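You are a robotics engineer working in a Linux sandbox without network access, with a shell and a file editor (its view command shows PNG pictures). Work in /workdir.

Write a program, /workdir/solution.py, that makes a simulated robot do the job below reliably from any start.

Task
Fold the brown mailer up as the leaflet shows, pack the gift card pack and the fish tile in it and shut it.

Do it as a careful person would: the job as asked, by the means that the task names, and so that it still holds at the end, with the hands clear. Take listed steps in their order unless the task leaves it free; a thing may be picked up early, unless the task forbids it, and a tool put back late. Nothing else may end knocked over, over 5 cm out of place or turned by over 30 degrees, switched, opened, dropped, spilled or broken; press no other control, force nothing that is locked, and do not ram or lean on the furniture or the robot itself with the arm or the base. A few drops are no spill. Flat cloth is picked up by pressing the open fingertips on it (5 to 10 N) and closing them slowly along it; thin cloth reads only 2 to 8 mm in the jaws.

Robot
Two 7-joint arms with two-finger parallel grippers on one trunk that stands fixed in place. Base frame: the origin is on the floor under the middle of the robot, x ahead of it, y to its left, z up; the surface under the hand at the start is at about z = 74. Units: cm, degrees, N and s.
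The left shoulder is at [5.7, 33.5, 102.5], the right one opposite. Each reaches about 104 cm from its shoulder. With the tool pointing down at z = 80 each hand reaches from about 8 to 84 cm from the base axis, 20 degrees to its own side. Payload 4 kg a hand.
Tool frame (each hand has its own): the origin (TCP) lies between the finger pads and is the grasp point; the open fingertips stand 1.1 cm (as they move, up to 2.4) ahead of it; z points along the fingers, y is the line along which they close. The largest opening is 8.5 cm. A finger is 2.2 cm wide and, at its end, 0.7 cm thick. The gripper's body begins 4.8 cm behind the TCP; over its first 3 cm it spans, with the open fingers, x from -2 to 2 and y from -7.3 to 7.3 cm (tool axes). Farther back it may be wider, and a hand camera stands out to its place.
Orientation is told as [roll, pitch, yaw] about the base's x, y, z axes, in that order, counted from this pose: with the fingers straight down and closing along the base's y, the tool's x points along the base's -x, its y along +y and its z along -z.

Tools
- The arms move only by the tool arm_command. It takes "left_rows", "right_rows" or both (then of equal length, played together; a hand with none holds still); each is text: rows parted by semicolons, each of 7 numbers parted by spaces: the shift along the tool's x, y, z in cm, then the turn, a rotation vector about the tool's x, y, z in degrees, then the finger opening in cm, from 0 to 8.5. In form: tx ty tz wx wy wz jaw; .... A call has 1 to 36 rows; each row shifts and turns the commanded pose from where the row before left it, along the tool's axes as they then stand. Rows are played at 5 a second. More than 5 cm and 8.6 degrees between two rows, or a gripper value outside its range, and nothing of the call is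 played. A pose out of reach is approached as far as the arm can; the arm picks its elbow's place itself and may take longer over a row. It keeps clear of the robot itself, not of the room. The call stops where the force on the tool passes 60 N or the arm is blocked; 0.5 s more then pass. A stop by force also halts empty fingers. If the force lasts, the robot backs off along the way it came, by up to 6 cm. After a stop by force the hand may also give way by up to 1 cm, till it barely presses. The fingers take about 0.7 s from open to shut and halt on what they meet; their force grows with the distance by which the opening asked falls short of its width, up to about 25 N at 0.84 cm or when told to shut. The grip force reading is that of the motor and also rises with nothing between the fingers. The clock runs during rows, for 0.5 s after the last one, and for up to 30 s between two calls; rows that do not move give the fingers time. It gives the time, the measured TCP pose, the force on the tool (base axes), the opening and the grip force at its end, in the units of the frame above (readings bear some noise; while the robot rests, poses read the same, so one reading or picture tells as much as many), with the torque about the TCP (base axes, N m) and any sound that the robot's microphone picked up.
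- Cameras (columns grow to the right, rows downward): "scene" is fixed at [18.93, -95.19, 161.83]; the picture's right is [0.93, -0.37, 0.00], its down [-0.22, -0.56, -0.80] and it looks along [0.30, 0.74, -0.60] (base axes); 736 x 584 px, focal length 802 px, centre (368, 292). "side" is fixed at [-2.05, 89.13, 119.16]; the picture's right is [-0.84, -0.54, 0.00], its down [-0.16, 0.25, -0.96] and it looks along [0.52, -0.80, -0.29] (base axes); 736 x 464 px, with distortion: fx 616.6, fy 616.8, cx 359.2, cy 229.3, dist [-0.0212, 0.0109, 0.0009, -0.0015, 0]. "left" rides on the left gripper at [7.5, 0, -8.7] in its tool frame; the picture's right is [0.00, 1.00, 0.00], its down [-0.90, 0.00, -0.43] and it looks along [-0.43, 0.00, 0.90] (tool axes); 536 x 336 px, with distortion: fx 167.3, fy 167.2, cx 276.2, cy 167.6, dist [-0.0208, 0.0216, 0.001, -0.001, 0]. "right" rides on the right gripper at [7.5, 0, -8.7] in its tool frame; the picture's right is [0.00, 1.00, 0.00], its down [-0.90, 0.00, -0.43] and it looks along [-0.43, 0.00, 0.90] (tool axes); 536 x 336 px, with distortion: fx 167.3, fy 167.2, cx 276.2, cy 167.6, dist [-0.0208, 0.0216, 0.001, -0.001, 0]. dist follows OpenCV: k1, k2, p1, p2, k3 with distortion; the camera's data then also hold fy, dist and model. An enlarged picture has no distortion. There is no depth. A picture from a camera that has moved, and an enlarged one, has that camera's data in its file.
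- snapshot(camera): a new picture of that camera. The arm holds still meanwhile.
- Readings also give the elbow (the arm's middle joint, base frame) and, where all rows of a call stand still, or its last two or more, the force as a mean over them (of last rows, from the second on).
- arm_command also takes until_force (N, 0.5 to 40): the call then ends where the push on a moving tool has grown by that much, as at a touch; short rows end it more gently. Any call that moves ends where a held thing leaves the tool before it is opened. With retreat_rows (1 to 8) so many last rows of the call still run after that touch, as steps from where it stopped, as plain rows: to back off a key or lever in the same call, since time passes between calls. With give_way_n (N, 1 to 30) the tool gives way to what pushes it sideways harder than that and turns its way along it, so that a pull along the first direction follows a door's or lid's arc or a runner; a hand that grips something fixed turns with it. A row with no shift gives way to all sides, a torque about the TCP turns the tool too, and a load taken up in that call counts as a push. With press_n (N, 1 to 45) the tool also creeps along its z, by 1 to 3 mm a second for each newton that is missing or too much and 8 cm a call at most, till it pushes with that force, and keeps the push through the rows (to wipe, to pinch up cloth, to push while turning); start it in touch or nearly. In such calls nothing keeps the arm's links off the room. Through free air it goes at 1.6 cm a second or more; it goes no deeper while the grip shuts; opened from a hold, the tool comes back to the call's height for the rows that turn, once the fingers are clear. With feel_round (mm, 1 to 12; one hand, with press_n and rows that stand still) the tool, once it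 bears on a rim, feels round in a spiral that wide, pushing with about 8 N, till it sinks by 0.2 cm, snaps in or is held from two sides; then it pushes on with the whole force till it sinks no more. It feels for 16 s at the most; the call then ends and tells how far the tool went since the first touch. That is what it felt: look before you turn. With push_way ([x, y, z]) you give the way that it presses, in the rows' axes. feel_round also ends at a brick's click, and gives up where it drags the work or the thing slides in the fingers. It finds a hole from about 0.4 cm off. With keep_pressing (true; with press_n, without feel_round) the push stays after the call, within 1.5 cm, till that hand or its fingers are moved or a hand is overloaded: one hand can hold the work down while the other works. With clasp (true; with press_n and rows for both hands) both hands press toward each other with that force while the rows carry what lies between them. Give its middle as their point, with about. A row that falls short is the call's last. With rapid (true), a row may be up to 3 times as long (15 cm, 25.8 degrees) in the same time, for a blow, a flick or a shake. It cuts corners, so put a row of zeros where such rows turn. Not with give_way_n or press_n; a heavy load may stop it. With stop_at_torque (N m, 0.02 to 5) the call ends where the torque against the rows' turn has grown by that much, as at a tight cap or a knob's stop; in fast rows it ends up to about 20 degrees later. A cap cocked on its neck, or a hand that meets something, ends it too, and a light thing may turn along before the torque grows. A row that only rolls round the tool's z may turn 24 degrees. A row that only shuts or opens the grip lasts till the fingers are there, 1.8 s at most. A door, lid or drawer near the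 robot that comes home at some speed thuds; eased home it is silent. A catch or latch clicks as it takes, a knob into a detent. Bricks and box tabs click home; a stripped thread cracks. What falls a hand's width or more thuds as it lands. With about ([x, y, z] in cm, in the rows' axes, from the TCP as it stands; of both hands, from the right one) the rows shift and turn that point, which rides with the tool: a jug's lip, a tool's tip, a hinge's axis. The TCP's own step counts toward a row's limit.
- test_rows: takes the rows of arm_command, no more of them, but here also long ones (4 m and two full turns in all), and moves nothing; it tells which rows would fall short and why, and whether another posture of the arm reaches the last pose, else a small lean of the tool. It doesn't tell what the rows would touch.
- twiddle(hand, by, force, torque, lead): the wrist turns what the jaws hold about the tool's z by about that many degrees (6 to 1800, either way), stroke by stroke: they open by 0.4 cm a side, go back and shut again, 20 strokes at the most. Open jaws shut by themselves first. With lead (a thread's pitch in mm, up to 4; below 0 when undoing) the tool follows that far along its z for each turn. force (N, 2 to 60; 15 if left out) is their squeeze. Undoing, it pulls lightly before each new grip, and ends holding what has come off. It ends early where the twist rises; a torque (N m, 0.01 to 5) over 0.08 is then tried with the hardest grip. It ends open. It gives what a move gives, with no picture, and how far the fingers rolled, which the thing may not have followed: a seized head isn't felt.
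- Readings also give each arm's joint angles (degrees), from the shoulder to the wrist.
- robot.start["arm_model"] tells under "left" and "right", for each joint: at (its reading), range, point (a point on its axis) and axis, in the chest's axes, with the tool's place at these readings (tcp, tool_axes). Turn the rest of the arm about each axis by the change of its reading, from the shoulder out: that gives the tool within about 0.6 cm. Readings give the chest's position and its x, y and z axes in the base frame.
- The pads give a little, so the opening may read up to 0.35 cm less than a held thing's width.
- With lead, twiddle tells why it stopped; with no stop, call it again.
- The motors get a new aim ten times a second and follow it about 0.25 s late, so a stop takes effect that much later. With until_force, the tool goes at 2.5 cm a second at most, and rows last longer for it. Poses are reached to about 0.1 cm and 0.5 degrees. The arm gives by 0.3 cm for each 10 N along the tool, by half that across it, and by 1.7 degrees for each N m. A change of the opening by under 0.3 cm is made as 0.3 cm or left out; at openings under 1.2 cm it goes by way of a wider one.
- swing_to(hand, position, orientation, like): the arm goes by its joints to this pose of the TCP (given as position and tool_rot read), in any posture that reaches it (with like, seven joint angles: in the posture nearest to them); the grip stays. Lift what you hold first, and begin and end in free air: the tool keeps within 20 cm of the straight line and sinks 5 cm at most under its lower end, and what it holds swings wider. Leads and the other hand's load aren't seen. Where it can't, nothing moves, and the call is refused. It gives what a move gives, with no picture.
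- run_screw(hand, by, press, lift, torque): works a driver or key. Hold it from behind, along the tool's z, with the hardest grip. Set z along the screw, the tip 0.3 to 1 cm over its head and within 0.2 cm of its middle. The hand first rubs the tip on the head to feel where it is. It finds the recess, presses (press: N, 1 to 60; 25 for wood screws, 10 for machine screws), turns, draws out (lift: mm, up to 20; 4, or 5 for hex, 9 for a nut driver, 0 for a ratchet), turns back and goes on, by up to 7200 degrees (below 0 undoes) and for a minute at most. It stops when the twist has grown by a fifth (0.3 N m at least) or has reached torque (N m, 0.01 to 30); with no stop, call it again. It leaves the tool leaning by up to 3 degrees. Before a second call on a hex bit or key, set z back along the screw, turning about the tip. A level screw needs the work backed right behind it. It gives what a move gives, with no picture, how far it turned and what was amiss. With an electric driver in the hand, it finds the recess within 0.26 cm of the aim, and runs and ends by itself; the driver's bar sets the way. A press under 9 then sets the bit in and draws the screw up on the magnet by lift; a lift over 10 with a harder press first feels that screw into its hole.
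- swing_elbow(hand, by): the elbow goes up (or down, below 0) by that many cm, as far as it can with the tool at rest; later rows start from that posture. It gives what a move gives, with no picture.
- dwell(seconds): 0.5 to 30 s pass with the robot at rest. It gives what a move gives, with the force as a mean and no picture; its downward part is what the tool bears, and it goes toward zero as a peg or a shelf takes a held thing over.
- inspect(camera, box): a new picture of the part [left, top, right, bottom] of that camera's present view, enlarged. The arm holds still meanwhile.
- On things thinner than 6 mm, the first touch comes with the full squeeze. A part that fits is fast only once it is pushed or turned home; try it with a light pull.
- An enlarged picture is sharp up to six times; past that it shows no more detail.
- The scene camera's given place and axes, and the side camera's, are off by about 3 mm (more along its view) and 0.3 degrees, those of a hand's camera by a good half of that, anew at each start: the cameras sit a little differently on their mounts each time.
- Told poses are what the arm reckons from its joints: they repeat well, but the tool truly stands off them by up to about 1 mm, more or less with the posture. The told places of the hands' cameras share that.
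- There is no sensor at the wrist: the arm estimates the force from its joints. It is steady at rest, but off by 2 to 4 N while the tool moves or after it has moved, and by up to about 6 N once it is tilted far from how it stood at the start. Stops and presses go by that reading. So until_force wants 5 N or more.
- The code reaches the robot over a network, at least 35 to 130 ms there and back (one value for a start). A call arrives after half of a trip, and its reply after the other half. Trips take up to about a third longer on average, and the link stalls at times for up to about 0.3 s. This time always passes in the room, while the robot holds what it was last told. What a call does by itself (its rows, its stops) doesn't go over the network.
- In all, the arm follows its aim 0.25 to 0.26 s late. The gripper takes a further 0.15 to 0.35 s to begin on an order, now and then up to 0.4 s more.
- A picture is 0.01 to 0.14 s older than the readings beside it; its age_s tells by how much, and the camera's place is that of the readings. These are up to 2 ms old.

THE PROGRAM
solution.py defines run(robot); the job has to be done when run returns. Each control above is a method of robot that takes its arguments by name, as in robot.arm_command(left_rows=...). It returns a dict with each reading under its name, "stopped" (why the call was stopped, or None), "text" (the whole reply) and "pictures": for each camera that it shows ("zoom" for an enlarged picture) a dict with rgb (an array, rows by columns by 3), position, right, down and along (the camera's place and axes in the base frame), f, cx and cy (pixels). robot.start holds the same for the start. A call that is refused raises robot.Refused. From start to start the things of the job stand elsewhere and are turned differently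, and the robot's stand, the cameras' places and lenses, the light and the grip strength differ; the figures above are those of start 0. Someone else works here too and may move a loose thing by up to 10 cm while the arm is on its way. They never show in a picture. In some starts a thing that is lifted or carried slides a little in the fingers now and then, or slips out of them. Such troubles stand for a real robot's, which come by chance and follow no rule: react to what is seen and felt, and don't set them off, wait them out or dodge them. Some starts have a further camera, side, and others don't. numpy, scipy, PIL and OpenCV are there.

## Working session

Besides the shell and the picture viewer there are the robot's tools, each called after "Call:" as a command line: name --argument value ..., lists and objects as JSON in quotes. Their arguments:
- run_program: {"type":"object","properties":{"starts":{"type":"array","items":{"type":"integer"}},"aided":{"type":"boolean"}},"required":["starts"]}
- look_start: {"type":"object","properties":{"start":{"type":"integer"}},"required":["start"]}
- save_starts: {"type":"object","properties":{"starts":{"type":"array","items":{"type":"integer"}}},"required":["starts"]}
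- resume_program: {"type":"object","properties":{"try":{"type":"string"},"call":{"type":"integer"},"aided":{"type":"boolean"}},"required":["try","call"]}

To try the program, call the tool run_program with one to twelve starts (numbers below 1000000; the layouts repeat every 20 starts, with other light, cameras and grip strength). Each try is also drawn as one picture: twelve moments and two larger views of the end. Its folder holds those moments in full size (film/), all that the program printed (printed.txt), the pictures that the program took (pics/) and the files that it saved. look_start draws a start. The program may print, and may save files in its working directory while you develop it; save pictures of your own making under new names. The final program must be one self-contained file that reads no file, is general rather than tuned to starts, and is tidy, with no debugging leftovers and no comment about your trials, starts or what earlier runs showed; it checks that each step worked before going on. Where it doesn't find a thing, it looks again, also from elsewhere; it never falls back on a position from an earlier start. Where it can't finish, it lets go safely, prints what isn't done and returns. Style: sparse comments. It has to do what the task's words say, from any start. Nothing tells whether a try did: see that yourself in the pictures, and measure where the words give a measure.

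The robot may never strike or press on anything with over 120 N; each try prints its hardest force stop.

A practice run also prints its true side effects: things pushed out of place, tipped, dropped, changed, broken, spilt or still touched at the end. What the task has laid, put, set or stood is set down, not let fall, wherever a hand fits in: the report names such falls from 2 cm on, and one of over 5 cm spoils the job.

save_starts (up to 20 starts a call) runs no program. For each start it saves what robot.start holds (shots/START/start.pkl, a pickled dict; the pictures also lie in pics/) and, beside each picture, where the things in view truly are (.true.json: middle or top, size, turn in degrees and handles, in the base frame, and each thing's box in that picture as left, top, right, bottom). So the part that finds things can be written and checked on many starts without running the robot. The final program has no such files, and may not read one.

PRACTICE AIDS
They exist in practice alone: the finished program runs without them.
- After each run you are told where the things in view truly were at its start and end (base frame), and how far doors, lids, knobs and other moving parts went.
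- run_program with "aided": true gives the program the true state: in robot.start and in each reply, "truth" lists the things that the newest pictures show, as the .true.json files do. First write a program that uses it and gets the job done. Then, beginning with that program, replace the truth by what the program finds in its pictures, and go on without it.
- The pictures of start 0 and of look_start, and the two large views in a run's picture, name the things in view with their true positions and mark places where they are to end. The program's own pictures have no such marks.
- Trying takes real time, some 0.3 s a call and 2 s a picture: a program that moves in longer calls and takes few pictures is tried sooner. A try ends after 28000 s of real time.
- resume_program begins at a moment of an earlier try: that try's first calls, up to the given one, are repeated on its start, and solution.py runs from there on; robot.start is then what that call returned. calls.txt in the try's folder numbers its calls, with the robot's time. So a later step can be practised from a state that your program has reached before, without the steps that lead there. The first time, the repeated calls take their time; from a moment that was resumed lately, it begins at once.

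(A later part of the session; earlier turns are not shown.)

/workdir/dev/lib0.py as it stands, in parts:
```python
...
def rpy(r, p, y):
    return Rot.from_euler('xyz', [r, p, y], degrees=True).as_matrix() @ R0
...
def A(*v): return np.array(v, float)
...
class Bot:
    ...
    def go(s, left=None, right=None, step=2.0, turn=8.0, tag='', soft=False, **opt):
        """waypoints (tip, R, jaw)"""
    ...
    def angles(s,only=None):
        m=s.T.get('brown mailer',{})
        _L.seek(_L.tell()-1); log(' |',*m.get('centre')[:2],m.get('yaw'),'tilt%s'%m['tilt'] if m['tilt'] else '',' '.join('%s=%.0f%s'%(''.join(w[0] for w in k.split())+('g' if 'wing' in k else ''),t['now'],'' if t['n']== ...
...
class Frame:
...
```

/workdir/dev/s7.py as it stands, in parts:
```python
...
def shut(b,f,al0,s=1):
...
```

View /tmp/a.png

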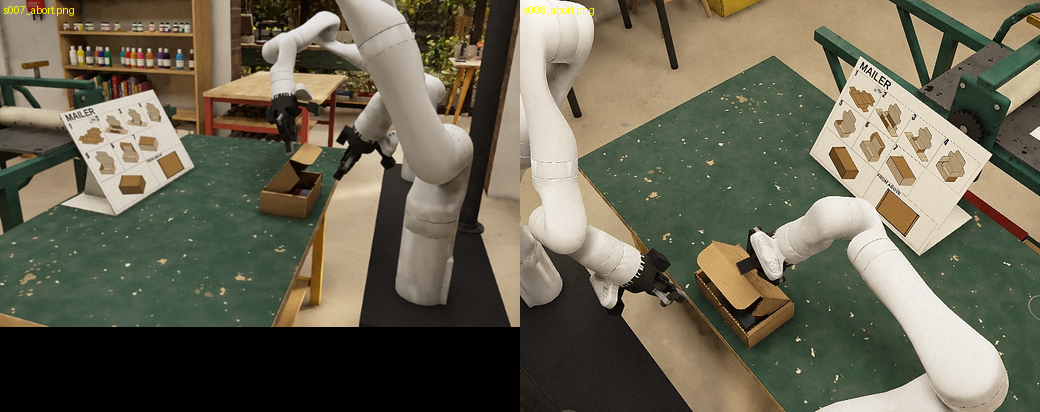

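```bash
cd /workdir/dev; wc -l *.py *.sh; cat lib0.py
```

```text
   18 e1.py
   28 e2.py
   43 e3.py
   26 e4.py
   19 e5.py
   22 e6.py
   17 geom.py
  134 lib0.py
   20 mont.py
   18 over.py
   23 rect.py
   28 s1.py
   48 s2.py
   77 s3.py
   25 s4.py
    6 s5.py
   21 s6.py
   50 s7.py
    1 last.sh
    1 mk.sh
    1 see.sh
  626 total
import re, numpy as np, time, pickle, cv2
from PIL import Image
from scipy.spatial.transform import Rotation as Rot
np.set_printoptions(precision=2, suppress=True, linewidth=200)
_L=open('log.txt','w')
def log(*a): print(*a,file=_L,flush=True)
R0 = np.diag([-1.0, 1.0, -1.0])
def rpy(r, p, y):
    return Rot.from_euler('xyz', [r, p, y], degrees=True).as_matrix() @ R0
def rv(v): return Rot.from_rotvec(np.radians(v)).as_matrix()
def A(*v): return np.array(v, float)
def ahead(jaw):
    y = 3.7 - (8.5 - jaw) / 2
    return 1.1 + np.sqrt(5.75 ** 2 - y * y) - 4.4
def proj(p,P):
    d=np.asarray(P,float)-np.array(p['position']); x=d@np.array(p['right']); y=d@np.array(p['down']); z=d@np.array(p['along'])
    x=x/z;y=y/z
    if 'dist' in p:
        k1,k2,p1,p2,k3=p['dist']; r2=x*x+y*y; f=1+k1*r2+k2*r2*r2+k3*r2**3
        x,y=x*f+2*p1*x*y+p2*(r2+2*x*x), y*f+p1*(r2+2*y*y)+2*p2*x*y
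    return np.stack([p['f']*x+p['cx'], p.get('fy',p['f'])*y+p['cy']],-1)
class Stop(Exception): pass
def cs(a): a=np.radians(a); return np.cos(a),np.sin(a)
def run(robot):
    b=Bot(robot)
    try: main(b)
    except Stop as e:
        log('ABORT',e,b.last['left_joint angles'],b.last['right_joint angles']); b.shot('abort',cam='side'); b.shot('abort')
class Bot:
    def __init__(s, robot):
        s.r = robot; s.last = robot.start; s.cmd = {}; s.n=0; s.T={}; s.heard=[]; s.holder=None
        s.cams=dict(robot.start.get('pictures',{}))
        for h in ('left', 'right'):
            s.sync(h); s.cmd[h][2] = float(np.clip(s.last[h + '_opening'],0,8.5))
            if s.cmd[h][2]<0.3: s.cmd[h][2]=0
        s.truth(robot.start)
    def truth(s,r):
        for t in r.get('truth',[]): s.T[t['name'].replace('brown mailer ','')]=dict(t,n=s.n)
    def pose(s, h): return np.array(s.last[h + '_position']), rpy(*s.last[h + '_tool_rot'])
    def sync(s, h):
        j = s.cmd[h][2] if h in s.cmd else 8.5
        s.cmd[h] = [*s.pose(h), j]
    def tip(s,h):
        p,R=s.pose(h); return p+R[:,2]*ahead(min(8.5,max(0,s.last[h+'_opening'])))
    def F(s,h): return np.array(s.last[h+'_wrist_force'])
    def go(s, left=None, right=None, step=2.0, turn=8.0, tag='', soft=False, **opt):
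        """waypoints (tip, R, jaw)"""
        W = {h: w for h, w in (('left', left), ('right', right)) if w is not None}
        for h in W:
            if isinstance(W[h], tuple): W[h] = [W[h]]
        n = max(len(w) for w in W.values())
        if s.holder and s.holder[0] in W: s.holder=None
        cur = {h: list(s.cmd[h]) for h in W}; path = {h: [] for h in W}
        for i in range(n):
            tg = {}; k = 1
            for h in W:
                t, R, j = W[h][min(i, len(W[h]) - 1)]
                p0, Ra, j0 = cur[h]
                R = Ra if R is None else R; j = j0 if j is None else j
                t0 = p0 + Ra[:, 2] * ahead(j0)
                t = t0 if t is None else np.asarray(t,float)
                w = Rot.from_matrix(Ra.T @ R).as_rotvec()
                tg[h] = (t0, t, Ra, w, j0, j)
                k = max(k, int(np.ceil(np.linalg.norm(t - t0) / step - 1e-6)), int(np.ceil(np.degrees(np.linalg.norm(w)) / turn - 1e-6)))
            for h in W:
                t0, t, Ra, w, j0, j = tg[h]
                for m in range(1, k + 1):
                    f = m / k; R = Ra @ Rot.from_rotvec(w * f).as_matrix(); jj = j0 + (j - j0) * f
                    cur[h] = [t0 + (t - t0) * f - R[:, 2] * ahead(jj), R, jj]; path[h].append(cur[h])
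        N = len(next(iter(path.values()))); a=0; again=0
        while a<N:
            kw={}
            for h in W:
                rows=[]; pp,Rp,_=s.cmd[h]
                for p,R,j in path[h][a:a+36]:
                    w=Rot.from_matrix(Rp.T @ R).as_rotvec(degrees=True); d=Rp.T @ (p - pp)
                    w*=min(1,8.5/(np.linalg.norm(w)+1e-9)); d*=min(1,4.9/(np.linalg.norm(d)+1e-9))
                    rows.append(' '.join('%.4f' % x for x in (*d,*w,j))); pp,Rp=pp+Rp@d,Rp@rv(w)
                kw[h+'_rows']=';'.join(rows); cur[h]=[pp,Rp,j]
            r = s.r.arm_command(**kw, **opt); s.last = r; s.n+=1; s.truth(r)
            for h in W:
                s.cmd[h] = cur[h]
                if r['stopped'] or 'press_n' in opt or (h+' hand out of reach') in r['text']: s.sync(h)
            s.log(tag,W)
            if r['stopped']:
                s.sync('left'); s.sync('right')
                if s.holder and s.holder[0] not in W: s.bear(*s.holder)
            s.heard+=re.findall(r'heard: (.*)',r['text'])
            if 'out of reach' in r['text']: raise Stop('short')
            if r['stopped'] and 'held thing left' in r['stopped'] and not soft and again<4:
                again+=1; a+=int(re.search(r'row (\d+)',r['stopped'])[1])-1; continue
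            if r['stopped'] and 'until_force' not in opt and not soft: raise Stop('stopped')
            if r['stopped']: break
            a+=36
        return r
    def bear(s,h,N,F0):
        s.holder=None
        for k in range(5):
            e=N-(s.F(h)[2]-F0)
            if abs(e)<4: break
            p,R,j=s.cmd[h]; s.go(**{h:(p+R[:,2]*ahead(j)-A(0,0,np.clip(e/25,-.6,.8)),None,None)},step=.4,tag='bear',soft=True)
        s.holder=(h,N,F0)
    def log(s,tag,W,dt=0):
        r=s.last
        log('#%d %s'%(s.n,tag),' '.join('%s(%.2f %.2f %.2f) F(%.0f %.0f %.0f)%s'%(h[0],*s.tip(h),*s.F(h),' o%.2f'%r[h+'_opening'] if r[h+'_opening']>.05 else '') for h in W),'STOP '+str(r['stopped'])[:170] if r['stopped'] else '', [l[:200] for l in r['text'].split('\n') if not l.startswith(('time_s','left_','right_','chest','left joints','right joints','stopped'))] or '', *['ERR%s %.2f'%(h[0],e) for h in ('left','right') for e in [np.linalg.norm(s.pose(h)[0]-s.cmd[h][0])] if e>1])
    def angles(s,only=None):
        m=s.T.get('brown mailer',{})
        _L.seek(_L.tell()-1); log(' |',*m.get('centre')[:2],m.get('yaw'),'tilt%s'%m['tilt'] if m['tilt'] else '',' '.join('%s=%.0f%s'%(''.join(w[0] for w in k.split())+('g' if 'wing' in k else ''),t['now'],'' if t['n']==s.n else '?') for k,t in sorted(s.T.items()) if 'now' in t and abs(t['now'])>=0.5))
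    def shot(s,name,cam='scene',c=None,rad=26):
        if c is None: r=s.r.snapshot(camera=cam); p=r['pictures'][cam]
        else:
            if cam not in s.cams: s.cams[cam]=s.r.snapshot(camera=cam)['pictures'][cam]; s.n+=1
            p=s.cams[cam]; x,y=proj(p,c); d=p['f']*rad/np.linalg.norm(np.array(c)-p['position'])
            H,Wd=p['rgb'].shape[:2]
            r=s.r.inspect(camera=cam,box=[int(max(0,x-d)),int(max(0,y-d*H/Wd)),int(min(Wd,x+d)),int(min(H,y+d*H/Wd))]); p=r['pictures']['zoom']
        s.n+=1; s.truth(r)
        Image.fromarray(p['rgb']).save('s%03d_%s.png'%(s.n,name)); return p
class Frame:
    def __init__(s,b=None,c=None,yaw=None):
        if b is not None:
            m=b.T['brown mailer']; c=m['centre']; yaw=m['yaw']
            if 'left inner wall' in b.T and 'right outer wall' in b.T and b.T['left outer wall']['n']==b.T['right outer wall']['n']==m['n']:
                d=A(*b.T['right outer wall']['pivot'])-A(*b.T['left outer wall']['pivot']); yaw=np.degrees(np.arctan2(d[1],d[0]))
        s.c=A(c[0],c[1],73.97); s.yaw=yaw; s.R=rv([0,0,yaw]); s.Q=rv([0,0,yaw+90])
    def __call__(s,u,v,z): return s.c+s.R@A(u,v,z)
    def o(s,r,p,y): return s.Q@rpy(r,p,y)
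def unit(v): v=np.asarray(v,float); return v/np.linalg.norm(v)
def axes(z,y):
    z=unit(z); y=np.asarray(y,float); y=unit(y-z*(y@z)); return np.column_stack([np.cross(y,z),y,z])
def pad(P,R,jaw,toward):
    """waypoint that puts the inner tip edge of the finger on side `toward` at P"""
    s=np.sign(R[:,1]@toward); return (P-s*jaw/2*R[:,1],R,jaw)
def resync(b,dl,dr):
    b.go(left=(b.tip('left')+dl,None,None),right=(b.tip('right')+dr,None,None)); b.sync('left'); b.sync('right')
```

```bash
cd /workdir/dev; for f in s1.py s2.py s3.py s4.py; do echo "#### $f"; cat $f; done
```

```text
#### s1.py
def lean(f,du,dv,y):
    U,V,Z=f.R.T
    return axes(-(Z+U*np.tan(np.radians(du))+V*np.tan(np.radians(dv))),y)
def wait(b,s): b.last=b.r.dwell(seconds=s); b.n+=1; b.truth(b.last); b.heard+=re.findall(r'heard: (.*)',b.last['text'])
def front(b):
    f=Frame(b); U,V,Z=f.R.T
    L=lean(f,-45,15,-U); u=2.5; J=5
    def D(a): return lean(f,0,-a,f.R[:,1])
    def at(th,r,off=.15):
        c,s=cs(th); return f(u,-6.15-r*c-off*s,.15+r*s-off*c)
    b.go(left=[(f(0,2,8),L,0),(f(0,2,1.5),L,0)],right=[(f(18,-13,14),D(7),J),pad(f(u,-13,3),D(7),J,-V)],step=3)
    b.go(left=(f(0,2,-.8),L,0),right=pad(f(u,-13,-.15),D(7),J,-V),step=.5)
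    b.go(right=pad(f(u,-12.2+1.1,-.1),D(7),J,-V),step=.25)
    b.go(right=[pad(at(a,4.9-.003*a),D(7),J,-V) for a in np.arange(3,55,3)]+[pad(at(a,r),D(d),J,-V) for a,r,d in ((62,4.6,12),(70,4.6,14),(80,4.4,12))]); b.angles()
    f=Frame(b)
    b.go(right=[pad(at(80,4,.15),D(10),2,-V),(at(80,2,0),D(10),.7)],step=1); b.angles()
    b.go(right=[(None,None,0)]); b.angles()
    b.go(left=(f(-8,2,10),L,0),step=2); b.angles()
    f0=f; W=[]
    for t in np.linspace(0,1,6)[1:]:
        f=Frame(c=f0.c*(1-t)+t*A(38,0,0),yaw=f0.yaw*(1-t)+t*-90); W.append((at(80,2,0),D(10),0))
    b.go(right=W,left=(A(35,35,95),rpy(0,0,0),0),step=2); b.angles()
    for a0,a1 in ((80,120),(120,143),(143,146)):
        b.go(right=[(at(a,2,0),D(90-a) if a<170 else None,0) for a in np.linspace(a0,a1,6)],tag='ob%d'%a1); b.angles()
    b.shot('ob',cam='side',c=f(0,-3,5),rad=18)
    wait(b,5)
    b.go(right=[(at(a,2,0),D(90-a),0) for a in np.linspace(146,90,8)]); b.angles()
    b.go(right=[(None,None,3),(at(90,12,0),None,3)]); b.angles()
#### s2.py
def press(b,h,p,R,N=34):
    Z=A(0,0,1)
    b.go(**{h:[(p+Z*8,R,0),(p+Z*1.8,R,0)]},step=3); F0=b.F(h)[2]; z=-.4
    b.go(**{h:(p+Z*z,R,0)},step=.5,tag='press'); b.bear(h,N,F0)
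def turn_up(b,w,H,O,L,y,J=4.5,d=2.0):
    Z=A(0,0,1)
    def D(a): c,s=cs(a); return axes(-(Z*c+O*s),y)
    def P(r,z,a=7,j=J): return pad(H+O*r+Z*z,D(a),j,O)
    def at(th,r): c,s=cs(th); return P(r*c+.15*s,.15+r*s-.15*c)
    b.go(**{w:[P(L+.9,6),P(L+.9,1.5)]},step=2)
    b.go(**{w:P(L+.9,-.15)},step=.5)
    b.go(**{w:P(L-1.1,-.1)},step=.25); b.angles()
    b.go(**{w:[at(a,L-1.1-.003*a) for a in np.arange(3,58,3)]},tag='57'); b.angles(); wait(b,2)
    b.go(**{w:[P(L*.75+.5,L*.6),P(L+.6,2.5,10),P(L+.6,.7,14)]},step=1); b.angles()
    b.go(**{w:[P(2.5,1,14),P(1,1.6,10),P(.2,d+.1,0),P(.3,d+.1,0,.7)]},step=.6); b.angles()
    b.go(**{w:(H+Z*(d+.15),D(0),0)}); b.angles()
    if b.last[w+'_opening']<.15: raise Stop('empty')
def back(b,top=155):
    f=Frame(b); U,V,Z=f.R.T
    L=lean(f,-10,-27,-U); u=0; hp=(0,-.3); J=5
    def D(a): return lean(f,0,a,V)
    def at(th,r,off=.15): c,s=cs(th); return f(u,24.2+r*c+off*s,.15+r*s-off*c)
    L2=lean(f,-25,-32,-U*.8+V*.6)
    b.go(right=[(f(u+12,16,16),D(0),J),(f(u,27,8),D(5),J)],left=[(f(-4,8,16),L2,0)],step=3)
    press(b,'left',f(0,14,0),L2)
    turn_up(b,'right',f(0,24.2,0),V,5.4,V)
    b.go(left=[(f(0,14,5),L2,0),(f(0,6,12),L,0),(f(*hp,12),L,0)],step=2); press(b,'left',f(*hp,0),L)
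    def T(th,l,d=2.0,tau=90):
        c,s=cs(th); c2,s2=cs(th+l); c3,s3=cs(tau)
        return (f(u,6.15+6.08*c+11.97*c2+d*c3,.15+6.08*s+11.97*s2+d*s3),D(90-tau),0)
    b.go(right=[T(a,0,tau=max(90,a+5)) for a in np.arange(5,106,5)],tag='up'); b.angles(); wait(b,3)
    b.go(right=[T(a,0,tau=max(90,a+5)) for a in np.arange(100,62,-5)],tag='down')
    b.go(right=[(None,None,3),(T(65,0,7.5)[0],None,3)]); b.angles()
    def E(l,side=10): return lean(f,side,l,V)
    b.go(right=[(f(0,22,25),E(0,10),0),(f(0,24,20),E(10,20),0),(f(0,23,9),E(20,25),0),(f(0,19,7),E(30,25),0)],tag='top'); b.angles()
    b.go(right=[(f(0,15,6),E(38,20),0),(f(0,11,4.5),E(46,12),0),(f(0,9,4),E(48),0)],tag='dn'); b.angles()
    def at(th,r=4.6): c,s=cs(th); return f(u,6.15+r*c,.15+r*s)
    b.go(right=[(at(a),E(48),0) for a in np.linspace(70,150,14)],tag='w'); b.angles(); a=150
    for k in range(5):
        q=f.R.T@(b.tip('right')-f.c); th=np.degrees(np.arctan2(q[2]-.15,q[1]-6.15))+3.3
        if th>top-1.5: break
        a+=min(8,(top-th)*1.3); b.go(right=(at(a),E(48),0),step=.3,tag='w%d %d'%(a,th)); b.angles()
    b.shot('ob',cam='side',c=f(0,2,10),rad=24)
    wait(b,5)
    b.go(right=[(at(a),E(48),0) for a in np.linspace(a,75,9)]); b.angles()
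    b.go(right=[(f(0,11,3),E(55),0),(f(26,11,3),E(55),0)]); b.angles()
    b.go(left=[(f(*hp,14),L,0),(f(-25,-2,20),rpy(0,0,0),0)],right=[(f(28,8,12),E(20),0),(f(28,2,20),E(0),0)],step=3); b.angles()
    b.shot('lid',cam='side',c=f(0,2,10),rad=24); b.angles()
#### s3.py
def ang(b,k,d): return b.T[k]['now'] if k in b.T else d
def hands(s): return ('right','left') if s>0 else ('left','right')
def carry(b,x,y,yaw):
    f=Frame(b); U,V,Z=f.R.T; th=ang(b,'front wall',83)
    def at(f,r): c,s=cs(th); return f(2.5,-6.15-r*c,.15+r*s)
    def D(f): return lean(f,0,th-90,f.R[:,1])
    b.go(right=[(at(f,12),D(f),3.5),(at(f,2.2),D(f),3.5),(at(f,2.2),D(f),.7)],left=(A(45,25,95),rpy(0,0,0),0),step=2); b.go(right=(None,None,0))
    f0=f; W=[]
    for t in np.linspace(0,1,6)[1:]:
        f=Frame(c=f0.c*(1-t)+t*A(x,y,0),yaw=f0.yaw*(1-t)+t*yaw); W.append((at(f,2.2),D(f),0))
    b.go(right=W); b.go(right=[(None,None,3),(at(f,12),None,3)]); b.angles()
def hold(b,s,f):
    w,h=hands(s); V=f.R[:,1]
    H=lean(f,-s*15,0,-f.R[:,0]+V*s); hp=(-s*4,0)
    b.go(**{h:[(f(-s*12,-2,16),H,0),(f(*hp,9),H,0),(f(*hp,1.8),H,0)],w:[(f(s*22,-6,16),lean(f,s*20,0,V*s),0)]},step=3)
    b.go(**{h:(f(*hp,-.6),H,0)},step=.5); b.angles()
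def unhold(b,s,f):
    w,h=hands(s)
    b.go(**{h:[(f(-s*5,0,9),None,0),(f(-s*18,-2,16),None,0)],w:[(b.tip(w)+A(0,0,1),None,None)]},step=3); b.angles()
def ears(b,s,f,top=143,which=((-1,'front wall'),(1,'back wall')),a0=-35):
    U,V,Z=f.R.T
    w,h=hands(s); R=lean(f,s*35,0,V*s)
    for e,wall in which:
        th=88; z=3.2
        v0=e*(6.15+z/np.tan(np.radians(th)))
        def at(a,r=4.2,off=.8):
            c,sn=cs(a); return f(s*(9.5+r*c+off*sn),v0-e*(r*sn-off*c),z)
        b.go(**{w:[(f(s*20,v0+e*(2-a0*.07),z+1),R,0),(at(a0,6.5),R,0),(at(a0),R,0)]},step=2)
        b.go(**{w:[(at(a),R,0) for a in np.linspace(a0,top,20)]},tag='e'); b.angles()
        wait(b,5)
        b.go(**{w:[(at(a),R,0) for a in np.linspace(top,60,5)]+[(f(s*20,e*2,z+1),R,0)]}); b.angles()
def flap(b,s,f):
    U,V,Z=f.R.T; w,h=hands(s); J=5; O=s*U
    def D(a): return lean(f,s*a,0,-U)
    def at(th,r,off=.15):
        c,n=cs(th); return f(s*(16.3+r*c+off*n),0,.15+r*n-off*c)
    b.go(**{w:[(f(s*22,0,9),D(7),J),pad(f(s*23.5,0,2),D(7),J,O)]},step=3)
    b.go(**{w:pad(f(s*23.5,0,-.15),D(7),J,O)},step=.5)
    b.go(**{w:pad(f(s*(22.45-1.1),0,-.1),D(7),J,O)},step=.25); b.angles()
    b.go(**{w:[pad(at(a,5.0-.003*a),D(7),J,O) for a in np.arange(3,55,3)]},tag='54'); b.angles()
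    b.go(**{w:[pad(at(a,r),D(d),J,O) for a,r,d in ((62,4.6,12),(70,4.6,14),(80,4.4,12))]},tag='80'); b.angles()
    wait(b,3)
    b.go(**{w:[pad(f(s*19,0,5),D(12),J,O),pad(f(s*24,0,9),D(12),J,O),(f(s*26,0,8),D(30),0)]}); b.angles()

def raise_(b,s,f,th0=85):
    U,V,Z=f.R.T; w,h=hands(s); O=s*U
    def D(a): return lean(f,s*a,0,-U)
    def P(u,z): return f(s*u,0,z)
    def at(ph,d=1.5): c,n=cs(ph); return P(9.83+6.79*c,.15+6.79*n+d)
    b.bear(h,26,b.holder[2])
    for a0,a1 in ((10,30),(30,60),(60,91)):
        b.go(**{w:[(at(a),D(0),0) for a in np.linspace(a0,a1,6)]},tag='r%d'%a1); b.angles()
    wait(b,3)
    b.go(**{w:[(None,None,3),(P(11,15.5),None,3),(P(25,17),D(20),0)]}); b.angles()

def grab(b,h,f,th=87):
    s=1 if h=='right' else -1; V=f.R[:,1]
    def at(f,r,th=th): c,n=cs(th); return f(s*(4.2+r*.36),-6.15-r*c,.15+r*n)
    def D(f): return lean(f,s*20,0,f.R[:,1]*s)
    b.go(**{h:[(at(f,14),D(f),3),(at(f,2.2),D(f),3),(at(f,2.2,90),D(f),.7)]},step=2); b.go(**{h:(None,None,0)},tag='grab')
    return lambda f,r=2.2,j=0:(at(f,r,90),D(f),j)
def allears(b,x=46,y=0,yaw=-90):
    f0=Frame(b); g=grab(b,'right',f0)
    b.go(right=[g(Frame(c=f0.c*(1-t)+t*A(x,y,0),yaw=f0.yaw*(1-t)+t*yaw)) for t in np.linspace(0,1,6)[1:]],left=(A(42,34,92),rpy(0,0,45),0)); b.angles()
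    f=Frame(c=A(x,y,0),yaw=yaw); V=f.R[:,1]
    b.go(left=(f(-22,-6,12),lean(f,-30,0,-V),0)); ears(b,-1,f)
    b.go(left=(f(-20,-4,15),None,0),right=[g(f,2.2,3),g(f,14,3),(f(22,-6,14),lean(f,30,0,V),0)]); b.angles()
    g=grab(b,'left',f); ears(b,1,f)
    b.go(right=(f(22,-4,14),None,0),left=[g(f,2.2,3),g(f,14,3),(f(-22,-6,14),None,0)]); b.angles()

def side(b,s,f):
    U,V,Z=f.R.T; w,h=hands(s); O=s*U
    H=lean(f,-s*15,0,-U+V*s)
    b.go(**{h:[(f(-s*12,-2,16),H,0),(f(-s*4,0,12),H,0)],w:[(f(s*22,-3,14),lean(f,s*7,0,-U),4.5)]},step=3)
    press(b,h,f(-s*4,0,0),H,36)
    turn_up(b,w,f(s*16.62,0,0),O,5.83,-U,J=4,d=2.4)
    raise_(b,s,f); roll(b,s,f)
#### s4.py
def roll(b,s,f,pics=False):
    U,V,Z=f.R.T; w,h=hands(s); O=s*U
    def D(a,t=0): return lean(f,s*a,-t,-U)
    def P(u,z,v=0): return f(s*u,v,z)
    def tips(ui,zi,uo,zo):
        J=np.hypot(uo-ui,zi-zo); return (P((ui+uo)/2,(zi+zo)/2),D(np.degrees(np.arctan2(zi-zo,uo-ui))),J)
    b.go(**{w:[tips(24,12,28,7.5),tips(18.5,8.5,22.5,4)]}); b.angles()
    b.go(**{w:[tips(15.5,8.5,19.5,4),tips(12.5,9,16.5,4.5),tips(9.5,9.3,13.5,4.8)]},step=1,tag='a'); b.angles()
    b.go(**{w:[tips(7.8,9,11.5,4.3),tips(6.6,8.4,10.2,3.6)]},step=.7,tag='b'); b.angles()
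    def fin(be,d=3.9,uo=10.0):
        c,n=cs(be); u=9.2-d*c; z=6.3-d*n
        return tips(u,z,uo,np.interp(be,[-30,0,45,90],[3.6,3.3,2.5,2.4]))
    for a0,a1 in ((-25,0),(0,25),(25,50),(50,78)):
        b.go(**{w:[fin(a) for a in np.linspace(a0,a1,6)]},tag='b%d'%a1); b.angles()
    b.go(**{w:[(P(9.3,2.6),D(0),1.5)]*3},tag='n'); b.angles()
    b.go(**{w:[(P(9.4,2.8,3),D(0,35),1.5)]},step=1,turn=5); b.angles()
    b.go(**{w:[(None,None,.9)]}); b.angles()
    b.heard=[]; F0=b.F(w)[2]
    for z in (1.0,.3,0,-.3,-.6,-.9,-1.2):
        b.go(**{w:[(P(9.4,z,3),None,None)]*2},step=.3,soft=True); b.angles()
        if b.heard or b.F(w)[2]-F0>48: break
    H=b.holder; b.bear(w,36,F0); b.holder=H; b.angles(); wait(b,4); b.angles()
    b.go(**{w:[(b.tip(w)+Z*1,None,None)]},soft=True); b.go(**{w:[(None,None,2.5)]}); b.go(**{w:[(P(9.4,10,-2),None,None),(P(16,14,-2),D(0),None)]}); b.angles()
    b.go(**{h:[(f(-s*4,0,2),None,0),(f(-s*5,0,10),None,0),(f(-s*20,-2,16),None,0)]},step=2); b.angles()
    b.shot('op',c=P(0,4),rad=16)
```

```bash
cd /workdir/dev; for f in s5.py s6.py s7.py mk.sh see.sh last.sh; do echo "#### $f"; cat $f; done; tail -20 ../solution.py
```

```text
#### s5.py
def move_item(b,name,h,to,yaw,z=0,hi=9):
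    t=b.T[name]; p=A(*t['centre'][:2],73.97); g=(t['yaw']+90+90)%180-90
    R=rpy(0,0,g); R2=rpy(0,0,yaw); Z=A(0,0,1); q=A(*to,73.97+z)
    b.go(**{h:[(p+Z*12,R,8),(p+Z*.35,R,8)]},step=3); b.go(**{h:(None,None,5.4)}); b.go(**{h:(None,None,4.6)},tag='grip')
    b.go(**{h:[(p+Z*hi,R,None),(q+Z*hi,R2,None),(q+Z*.5,R2,None)]},step=3,tag='put')
    b.go(**{h:[(None,None,6.5),(q+Z*14,R2,6.5)]},step=3)
#### s6.py
def lidf(f,al):
    U,V,Z=f.R.T; c,s=cs(al); e=V*s+Z*c; n=-V*c+Z*s
    return (lambda u,l,d: f(u,6.15,6.23)+U*u*0+e*l+n*d),e,n
def wing(b,s,f,al0,al=22,top=160):
    U,V,Z=f.R.T; w,h=hands(s); O=s*U
    def H(a,l,j,d=0):
        L,e,n=lidf(f,a); c,sn=cs(20); return (L(s*(.5-(l-10.5)*.36),l,d),axes(-(e*c-O*sn),n*s),j)
    b.go(**{h:[(f(-s*12,8,28),H(al,0,0)[1],5),(H(al0,20,5,1.5)[0],H(al,0,0)[1],5),(H(al0,11,5,.8)[0],H(al,0,0)[1],5)],w:(f(s*24,4,20),lean(f,s*35,0,V*s),0)},step=2.5); b.angles()
    b.go(**{h:[(H(al0,10.5,2)[0],None,2),(H(al0,10.5,2)[0],None,.7)]},step=1); b.go(**{h:(None,None,0)}); b.angles()
    b.go(**{h:H(al,10.5,0)},step=1); b.angles()
    L,e,n=lidf(f,al)
    def at(a,r=4.0,off=.8):
        c,sn=cs(a); t=np.radians(np.interp(a,[40,130],[0,38]))
        return (L(s*(8.7+r*c+off*sn),7.2,r*sn-off*c),axes(-(unit(e*.7+O*.7)*np.cos(t)+n*np.sin(t)),-n*s),0)
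    b.go(**{w:[at(-25,8),at(-25)]}); b.angles()
    for a0,a1 in ((-20,30),(30,90),(90,130),(130,top)):
        b.go(**{w:[at(a) for a in np.linspace(a0,a1,8)]},tag='w%d'%a1); b.angles()
    b.shot('ob',c=L(0,7,0),rad=18,cam='side')
    wait(b,5)
    b.go(**{w:[at(a) for a in np.linspace(top,70,6)]+[(f(s*22,4,18),None,0)]}); b.angles()
    b.go(**{h:[(None,None,3),H(al,20,3,1),(f(-s*18,6,26),lean(f,-s*20,0,-V*s),0)]}); b.angles()
#### s7.py
def tuck(b,f,al0,t0=21,top=115,h='right'):
    U,V,Z=f.R.T
    def hinge(al,tilt=0):
        c,s=cs(tilt); p=A(-.15+11.97*cs(al)[1],6.23+11.97*cs(al)[0]); return f(0,6.3+p[0]*c+p[1]*s,-p[0]*s+p[1]*c)
    def G(p,a,r,j):
        c,s=cs(a); d=Z*c-V*s; return (p+d*r,axes(-d,V*c+Z*s),j)
    P=hinge(al0); a0=t0-al0
    b.go(**{h:[G(P,a0+10,11,4),G(P,a0,2.5,4),G(P,a0,2.3,.7)]},step=2); b.go(**{h:(None,None,0)}); b.angles()
    tl=max(0,top-65-al0)
    b.go(**{h:[G(hinge(al0,tl*t),a0+(65-a0)*t,2.3,0) for t in np.linspace(0,1,11)]}); b.angles()
    b.shot('tk',c=f(0,5,8),rad=22,cam='side')
    wait(b,5); a1=.65*top-7-al0
    b.go(**{h:[G(hinge(al0,tl*(1-t)),65+(a1-65)*t,2.3,0) for t in np.linspace(0,1,5)]}); b.angles()
    b.go(**{h:[G(P,a1,2.3,3),G(P,a1,10,3),(f(14,-6,26),rpy(0,0,0),3)]}); b.angles()
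def pack(b,name,h,f):
    U,V,Z=f.R.T; s=1 if h=='right' else -1
    t=b.T[name]; p=A(*t['centre'][:2],73.97); g=(t['yaw']+90+90)%180-90
    R=rpy(0,-15,g); R2=rv(V*-s*10)@rpy(0,-15,f.yaw+90); q=f(s*3.7,0,1.62)
    if R[0,2]<0: R=rpy(0,15,g); R2=rv(V*-s*10)@rpy(0,15,f.yaw+90)
    log(R2[:,2])
    b.go(**{h:[(p+Z*12,R,8),(p+Z*.75,R,8)]},step=3); b.go(**{h:(None,None,5.4)}); b.go(**{h:(None,None,4.6)},tag='grip')
    b.go(**{h:[(p+Z*12,R,None),(f(s*12,-1,12),R2,None),(f(s*2,-.5,9),R2,None),(q+Z*1,R2,None)]},step=3,tag='put')
    b.go(**{h:(q,R2,None)},step=.4); b.angles()
    b.go(**{h:(None,None,6.2)}); b.go(**{h:[(f(s*2.5,-.5,5),R2,6.2),(f(s*2,-3,14),R2,6.2),(f(s*22,-4,18),rpy(0,0,0),0)]},step=2); b.angles()
def touch(P,R,d):
    d=unit(d); return (P-d*(1.0*abs(R[:,0]@d)+.6*abs(R[:,1]@d)),R,0)
def shut(b,f,al0,s=1):
    U,V,Z=f.R.T; w,h=hands(s); O=s*U
    RB=axes(-(Z*cs(25)[0]-V*cs(25)[1]-O*.25),-U)
    RA=axes(-(O*.7+V*.35+Z*.62),-U); RA2=axes(-(O*.5+V*.25+Z*.8),-U)
    RC=axes(-(-O*.55-V*.5+Z*.62),-U)
    def at(ph,l=7,u=4.5,off=.15,R=RA):
        L,e,n=lidf(f,-ph); return touch(L(s*u,l,-off),R,n)
    def fl(ph,th,r):
        L,e,n=lidf(f,-ph); c,sn=cs(th); d=n*c-e*sn; return touch(L(0,11.97+r*c,r*sn)-d*.15,RC,d)
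    b.go(**{h:(f(-s*6,-10,18),RB,0),w:[(f(s*22,8,18),RA,0),at(-al0-15,7,16,1),at(-al0-15,7,4.5,1)]},step=3)
    press(b,h,f(-s*3,-6.4,6.4),RB,22); b.angles()
    b.go(**{w:[at(a) for a in np.linspace(-al0-15,10,10)]+[at(20,8,3),at(30,9,1.5,R=RA2),at(40,9.5,0,R=RA2)]},tag='c40'); b.angles()
    b.go(**{h:[(f(-s*3,-7.5,7.2),None,0),(f(-s*4,-13,10),None,0),(f(-s*2,-13,15),RC,0)]}); b.angles()
    b.go(**{w:[at(a,l,0,R=RA2) for a,l in ((45,8.5),(50,7),(54,5.5),(58,4))]},tag='c58'); b.angles()
    b.go(**{h:[fl(58,a,4.3) for a in (45,60,70,80,90)]},tag='t90'); b.angles()
    b.go(**{h:[fl(58,a,4.3) for a in (95,100,105,110)]},tag='t110'); b.angles(); b.shot('t',c=f(0,-3,8),rad=13,cam='side')
    b.go(**{w:[at(a,l,0,R=RA2) for a,l in ((61,4),(64,4),(67,4),(70,4.2),(73,4.5))],h:[fl(a,t,r) for a,t,r in ((61,110,3.9),(64,110,3.4),(67,107,2.9),(70,102,2.4),(73,95,2))]},tag='c73'); b.angles()
    b.shot('t',c=f(0,-3,8),rad=13,cam='side')
    b.go(**{h:[(f(-s*3,-12,12),None,0),(f(-s*22,-8,20),rpy(0,0,0),0)]}); b.angles()
    for a,l in ((78,7),(84,9),(90,10),(93,10),(96,10)):
        b.go(**{w:at(a,l,0,R=RA2)},tag='c%d'%a,step=.6); b.angles()
    wait(b,6)
    b.go(**{w:[(f(s*5,0,14),RA2,0),(f(s*22,-4,20),rpy(0,0,0),0)]}); b.angles()
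    wait(b,10); b.shot('end',c=f(0,0,4),rad=16,cam='side'); b.angles()
#### mk.sh
cd /workdir; cat dev/lib0.py dev/s[1-9].py > solution.py; cat >> solution.py
#### see.sh
cd /workdir; sh dev/last.sh | grep -v '^#[0-9]*  [lr](.*[^0-9?]$' | sed 's/ *ERR[lr] [0-9.]*//g; s/[a-z]*=-*[0-9]*? *//g; s/llwg=1 //; s/the commanded pose is now the measured one//; s/stopped in //' | cut -c1-${3:-190}; tail -1 $(ls -d runs/* | sort -t/ -k2 -n | tail -1)/calls.txt; python3 dev/mont.py -1 's*.png' ${1:-2} ${2:-500} 2>/dev/null
#### last.sh
d=$(ls -d /workdir/runs/* | sort -t/ -k4 -n | tail -${1:-1} | head -1); echo $d; cat $d/log.txt; cat $d/printed.txt
        L,e,n=lidf(f,-ph); return touch(L(s*u,l,-off),R,n)
    def fl(ph,th,r):
        L,e,n=lidf(f,-ph); c,sn=cs(th); d=n*c-e*sn; return touch(L(0,11.97+r*c,r*sn)-d*.15,RC,d)
    b.go(**{h:(f(-s*6,-10,18),RB,0),w:[(f(s*22,8,18),RA,0),at(-al0-15,7,16,1),at(-al0-15,7,4.5,1)]},step=3)
    press(b,h,f(-s*3,-6.4,6.4),RB,22); b.angles()
    b.go(**{w:[at(a) for a in np.linspace(-al0-15,10,10)]+[at(20,8,3),at(30,9,1.5,R=RA2),at(40,9.5,0,R=RA2)]},tag='c40'); b.angles()
    b.go(**{h:[(f(-s*3,-7.5,7.2),None,0),(f(-s*4,-13,10),None,0),(f(-s*2,-13,15),RC,0)]}); b.angles()
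    b.go(**{w:[at(a,l,0,R=RA2) for a,l in ((45,8.5),(50,7),(54,5.5),(58,4))]},tag='c58'); b.angles()
    b.go(**{h:[fl(58,a,4.3) for a in (45,60,70,80,90)]},tag='t90'); b.angles()
    b.go(**{h:[fl(58,a,4.3) for a in (95,100,105,110)]},tag='t110'); b.angles(); b.shot('t',c=f(0,-3,8),rad=13,cam='side')
    b.go(**{w:[at(a,l,0,R=RA2) for a,l in ((61,4),(64,4),(67,4),(70,4.2),(73,4.5))],h:[fl(a,t,r) for a,t,r in ((61,110,3.9),(64,110,3.4),(67,107,2.9),(70,102,2.4),(73,95,2))]},tag='c73'); b.angles()
    b.shot('t',c=f(0,-3,8),rad=13,cam='side')
    b.go(**{h:[(f(-s*3,-12,12),None,0),(f(-s*22,-8,20),rpy(0,0,0),0)]}); b.angles()
    for a,l in ((78,7),(84,9),(90,10),(93,10),(96,10)):
        b.go(**{w:at(a,l,0,R=RA2)},tag='c%d'%a,step=.6); b.angles()
    wait(b,6)
    b.go(**{w:[(f(s*5,0,14),RA2,0),(f(s*22,-4,20),rpy(0,0,0),0)]}); b.angles()
    wait(b,10); b.shot('end',c=f(0,0,4),rad=16,cam='side'); b.angles()
def main(b):
    shut(b,Frame(b),34)
```

```bash
cd /workdir; sh dev/mk.sh <<'EOF'
def main(b):
    f0=Frame(b)
    def at(f,r): return f(0,-6.15,r)
    b.go(right=[(at(f0,14),rpy(0,0,90),2.5),(at(f0,3.4),rpy(0,0,90),2.5),(None,None,.7)],left=(A(45,25,95),rpy(0,0,0),0)); b.go(right=(None,None,0))
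    f=Frame(c=A(47,0,0),yaw=-90)
    b.go(right=(at(f,3.4),None,0)); b.go(right=[(None,None,2.5),(at(f,14),None,2.5),(f(14,-6,20),rpy(0,0,0),0)]); b.angles()
    shut(b,Frame(b),34)
EOF
```

```text
(no output)
```

Call:
resume_program --try "052_start19" --call 252 --aided true

```text
start 19: the program ran to its end; ended at 634 s after 12 calls; force stops 0; side effects: mailer lid is still touched; picture: runs/054_start19/film.png
truly, at the start (base frame, cm): brown mailer middle [42.6, 3.7, 74.1], turned -90.0 degrees; gift card pack middle [72.9, -19.5, 74.8], turned 13.0 degrees; brown mailer inside top [43.0, 3.7, 74.3], turned -90.0 degrees; fish tile middle [68.4, 24.0, 74.8], turned 93.0 degrees; brown mailer right back ear middle [51.7, -8.6, 74.1], turned to 0.0 degrees (shut 90.0, open 0.0); brown mailer right inner wall middle [42.5, -16.0, 74.1], turned to 0.0 degrees (shut 90.0, open 0.0); brown mailer right wall top middle [42.6, -12.6, 74.1], turned to 0.0 degrees (shut 90.0, open 0.0); brown mailer left inner wall middle [42.7, 23.3, 74.1], turned to 0.0 degrees (shut 90.0, open 0.0); brown mailer left back ear middle [51.8, 15.8, 74.1], turned to 0.0 degrees (shut 90.0, open 0.0); brown mailer left wall top middle [42.7, 19.9, 74.1], turned to 0.0 degrees (shut 90.0, open 0.0); brown mailer right outer wall middle [42.6, -9.2, 74.1], turned to 0.0 degrees (shut 90.0, open 0.0); brown mailer left outer wall middle [42.7, 16.6, 74.1], turned to 0.0 degrees (shut 90.0, open 0.0); brown mailer right lid wing middle [61.0, -7.4, 74.1], turned to 0.0 degrees (shut 90.0, open 0.0); brown mailer left lid wing middle [61.1, 14.5, 74.1], turned to 0.0 degrees (shut 90.0, open 0.0); brown mailer left front ear middle [33.6, 15.9, 74.1], turned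 to -0.0 degrees (shut 90.0, open 0.0); brown mailer back wall middle [51.9, 3.6, 74.1], turned to -0.0 degrees (shut 90.0, open 0.0)
truly, at the end (base frame, cm): brown mailer middle [47.0, -0.1, 74.1], turned -90.0 degrees; gift card pack middle [47.1, -3.7, 75.1], turned 90.0 degrees; brown mailer inside top [47.4, -0.1, 74.3], turned -90.0 degrees; fish tile middle [47.1, 3.8, 75.1], turned 90.0 degrees; brown mailer lid middle [49.2, -0.1, 84.9], turned to 37.7 degrees (shut 90.0, open 0.0); brown mailer tuck flap middle [42.9, -0.1, 88.8], turned to 66.7 degrees (shut 90.0, open 0.0); brown mailer right lid wing middle [47.3, -8.6, 83.6], turned to 94.4 degrees (shut 90.0, open 0.0); brown mailer left lid wing middle [47.4, 8.4, 83.6], turned to 94.3 degrees (shut 90.0, open 0.0); brown mailer right wall top middle [46.9, -9.6, 80.3], turned to 79.2 degrees (shut 90.0, open 0.0); brown mailer back wall middle [53.1, -0.1, 77.2], turned to 91.3 degrees (shut 90.0, open 0.0); brown mailer front wall middle [40.9, -0.1, 77.2], turned to 90.8 degrees (shut 90.0, open 0.0); brown mailer left wall top middle [47.0, 9.4, 80.3], turned to 83.1 degrees (shut 90.0, open 0.0); brown mailer right inner wall middle [46.9, -9.2, 77.4], turned to 100.0 degrees (shut 90.0, open 0.0); brown mailer right outer wall middle [46.9, -9.9, 77.2], turned to 89.7 degrees (shut 90.0, open 0.0); brown mailer right front ear middle [43.6, -9.6, 77.0], turned to 89.6 degrees (shut 90.0, open 0.0); brown mailer left inner wall middle [47.0, 9.1, 77.3], turned to 96.2 degrees (shut 90.0, open 0.0)
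truly, parts that move: brown mailer right back ear turns from 90 (shut) to 0 (open) degrees: 0 at the start, 0 to 0 on the way, 0 at the end; brown mailer right inner wall turns from 90 (shut) to 0 (open) degrees: 0 at the start, 0 to 100 on the way, 100 at the end; brown mailer right wall top turns from 90 (shut) to 0 (open) degrees: 0 at the start, 0 to 79.2 on the way, 79.2 at the end; brown mailer left inner wall turns from 90 (shut) to 0 (open) degrees: 0 at the start, 0 to 96.2 on the way, 96.2 at the end; brown mailer left back ear turns from 90 (shut) to 0 (open) degrees: 0 at the start, 0 to 89.6 on the way, 89.6 at the end; brown mailer left wall top turns from 90 (shut) to 0 (open) degrees: 0 at the start, 0 to 83.1 on the way, 83.1 at the end; brown mailer right outer wall turns from 90 (shut) to 0 (open) degrees: 0 at the start, 0 to 89.7 on the way, 89.7 at the end; brown mailer left outer wall turns from 90 (shut) to 0 (open) degrees: 0 at the start, 0 to 89.6 on the way, 89.6 at the end
```

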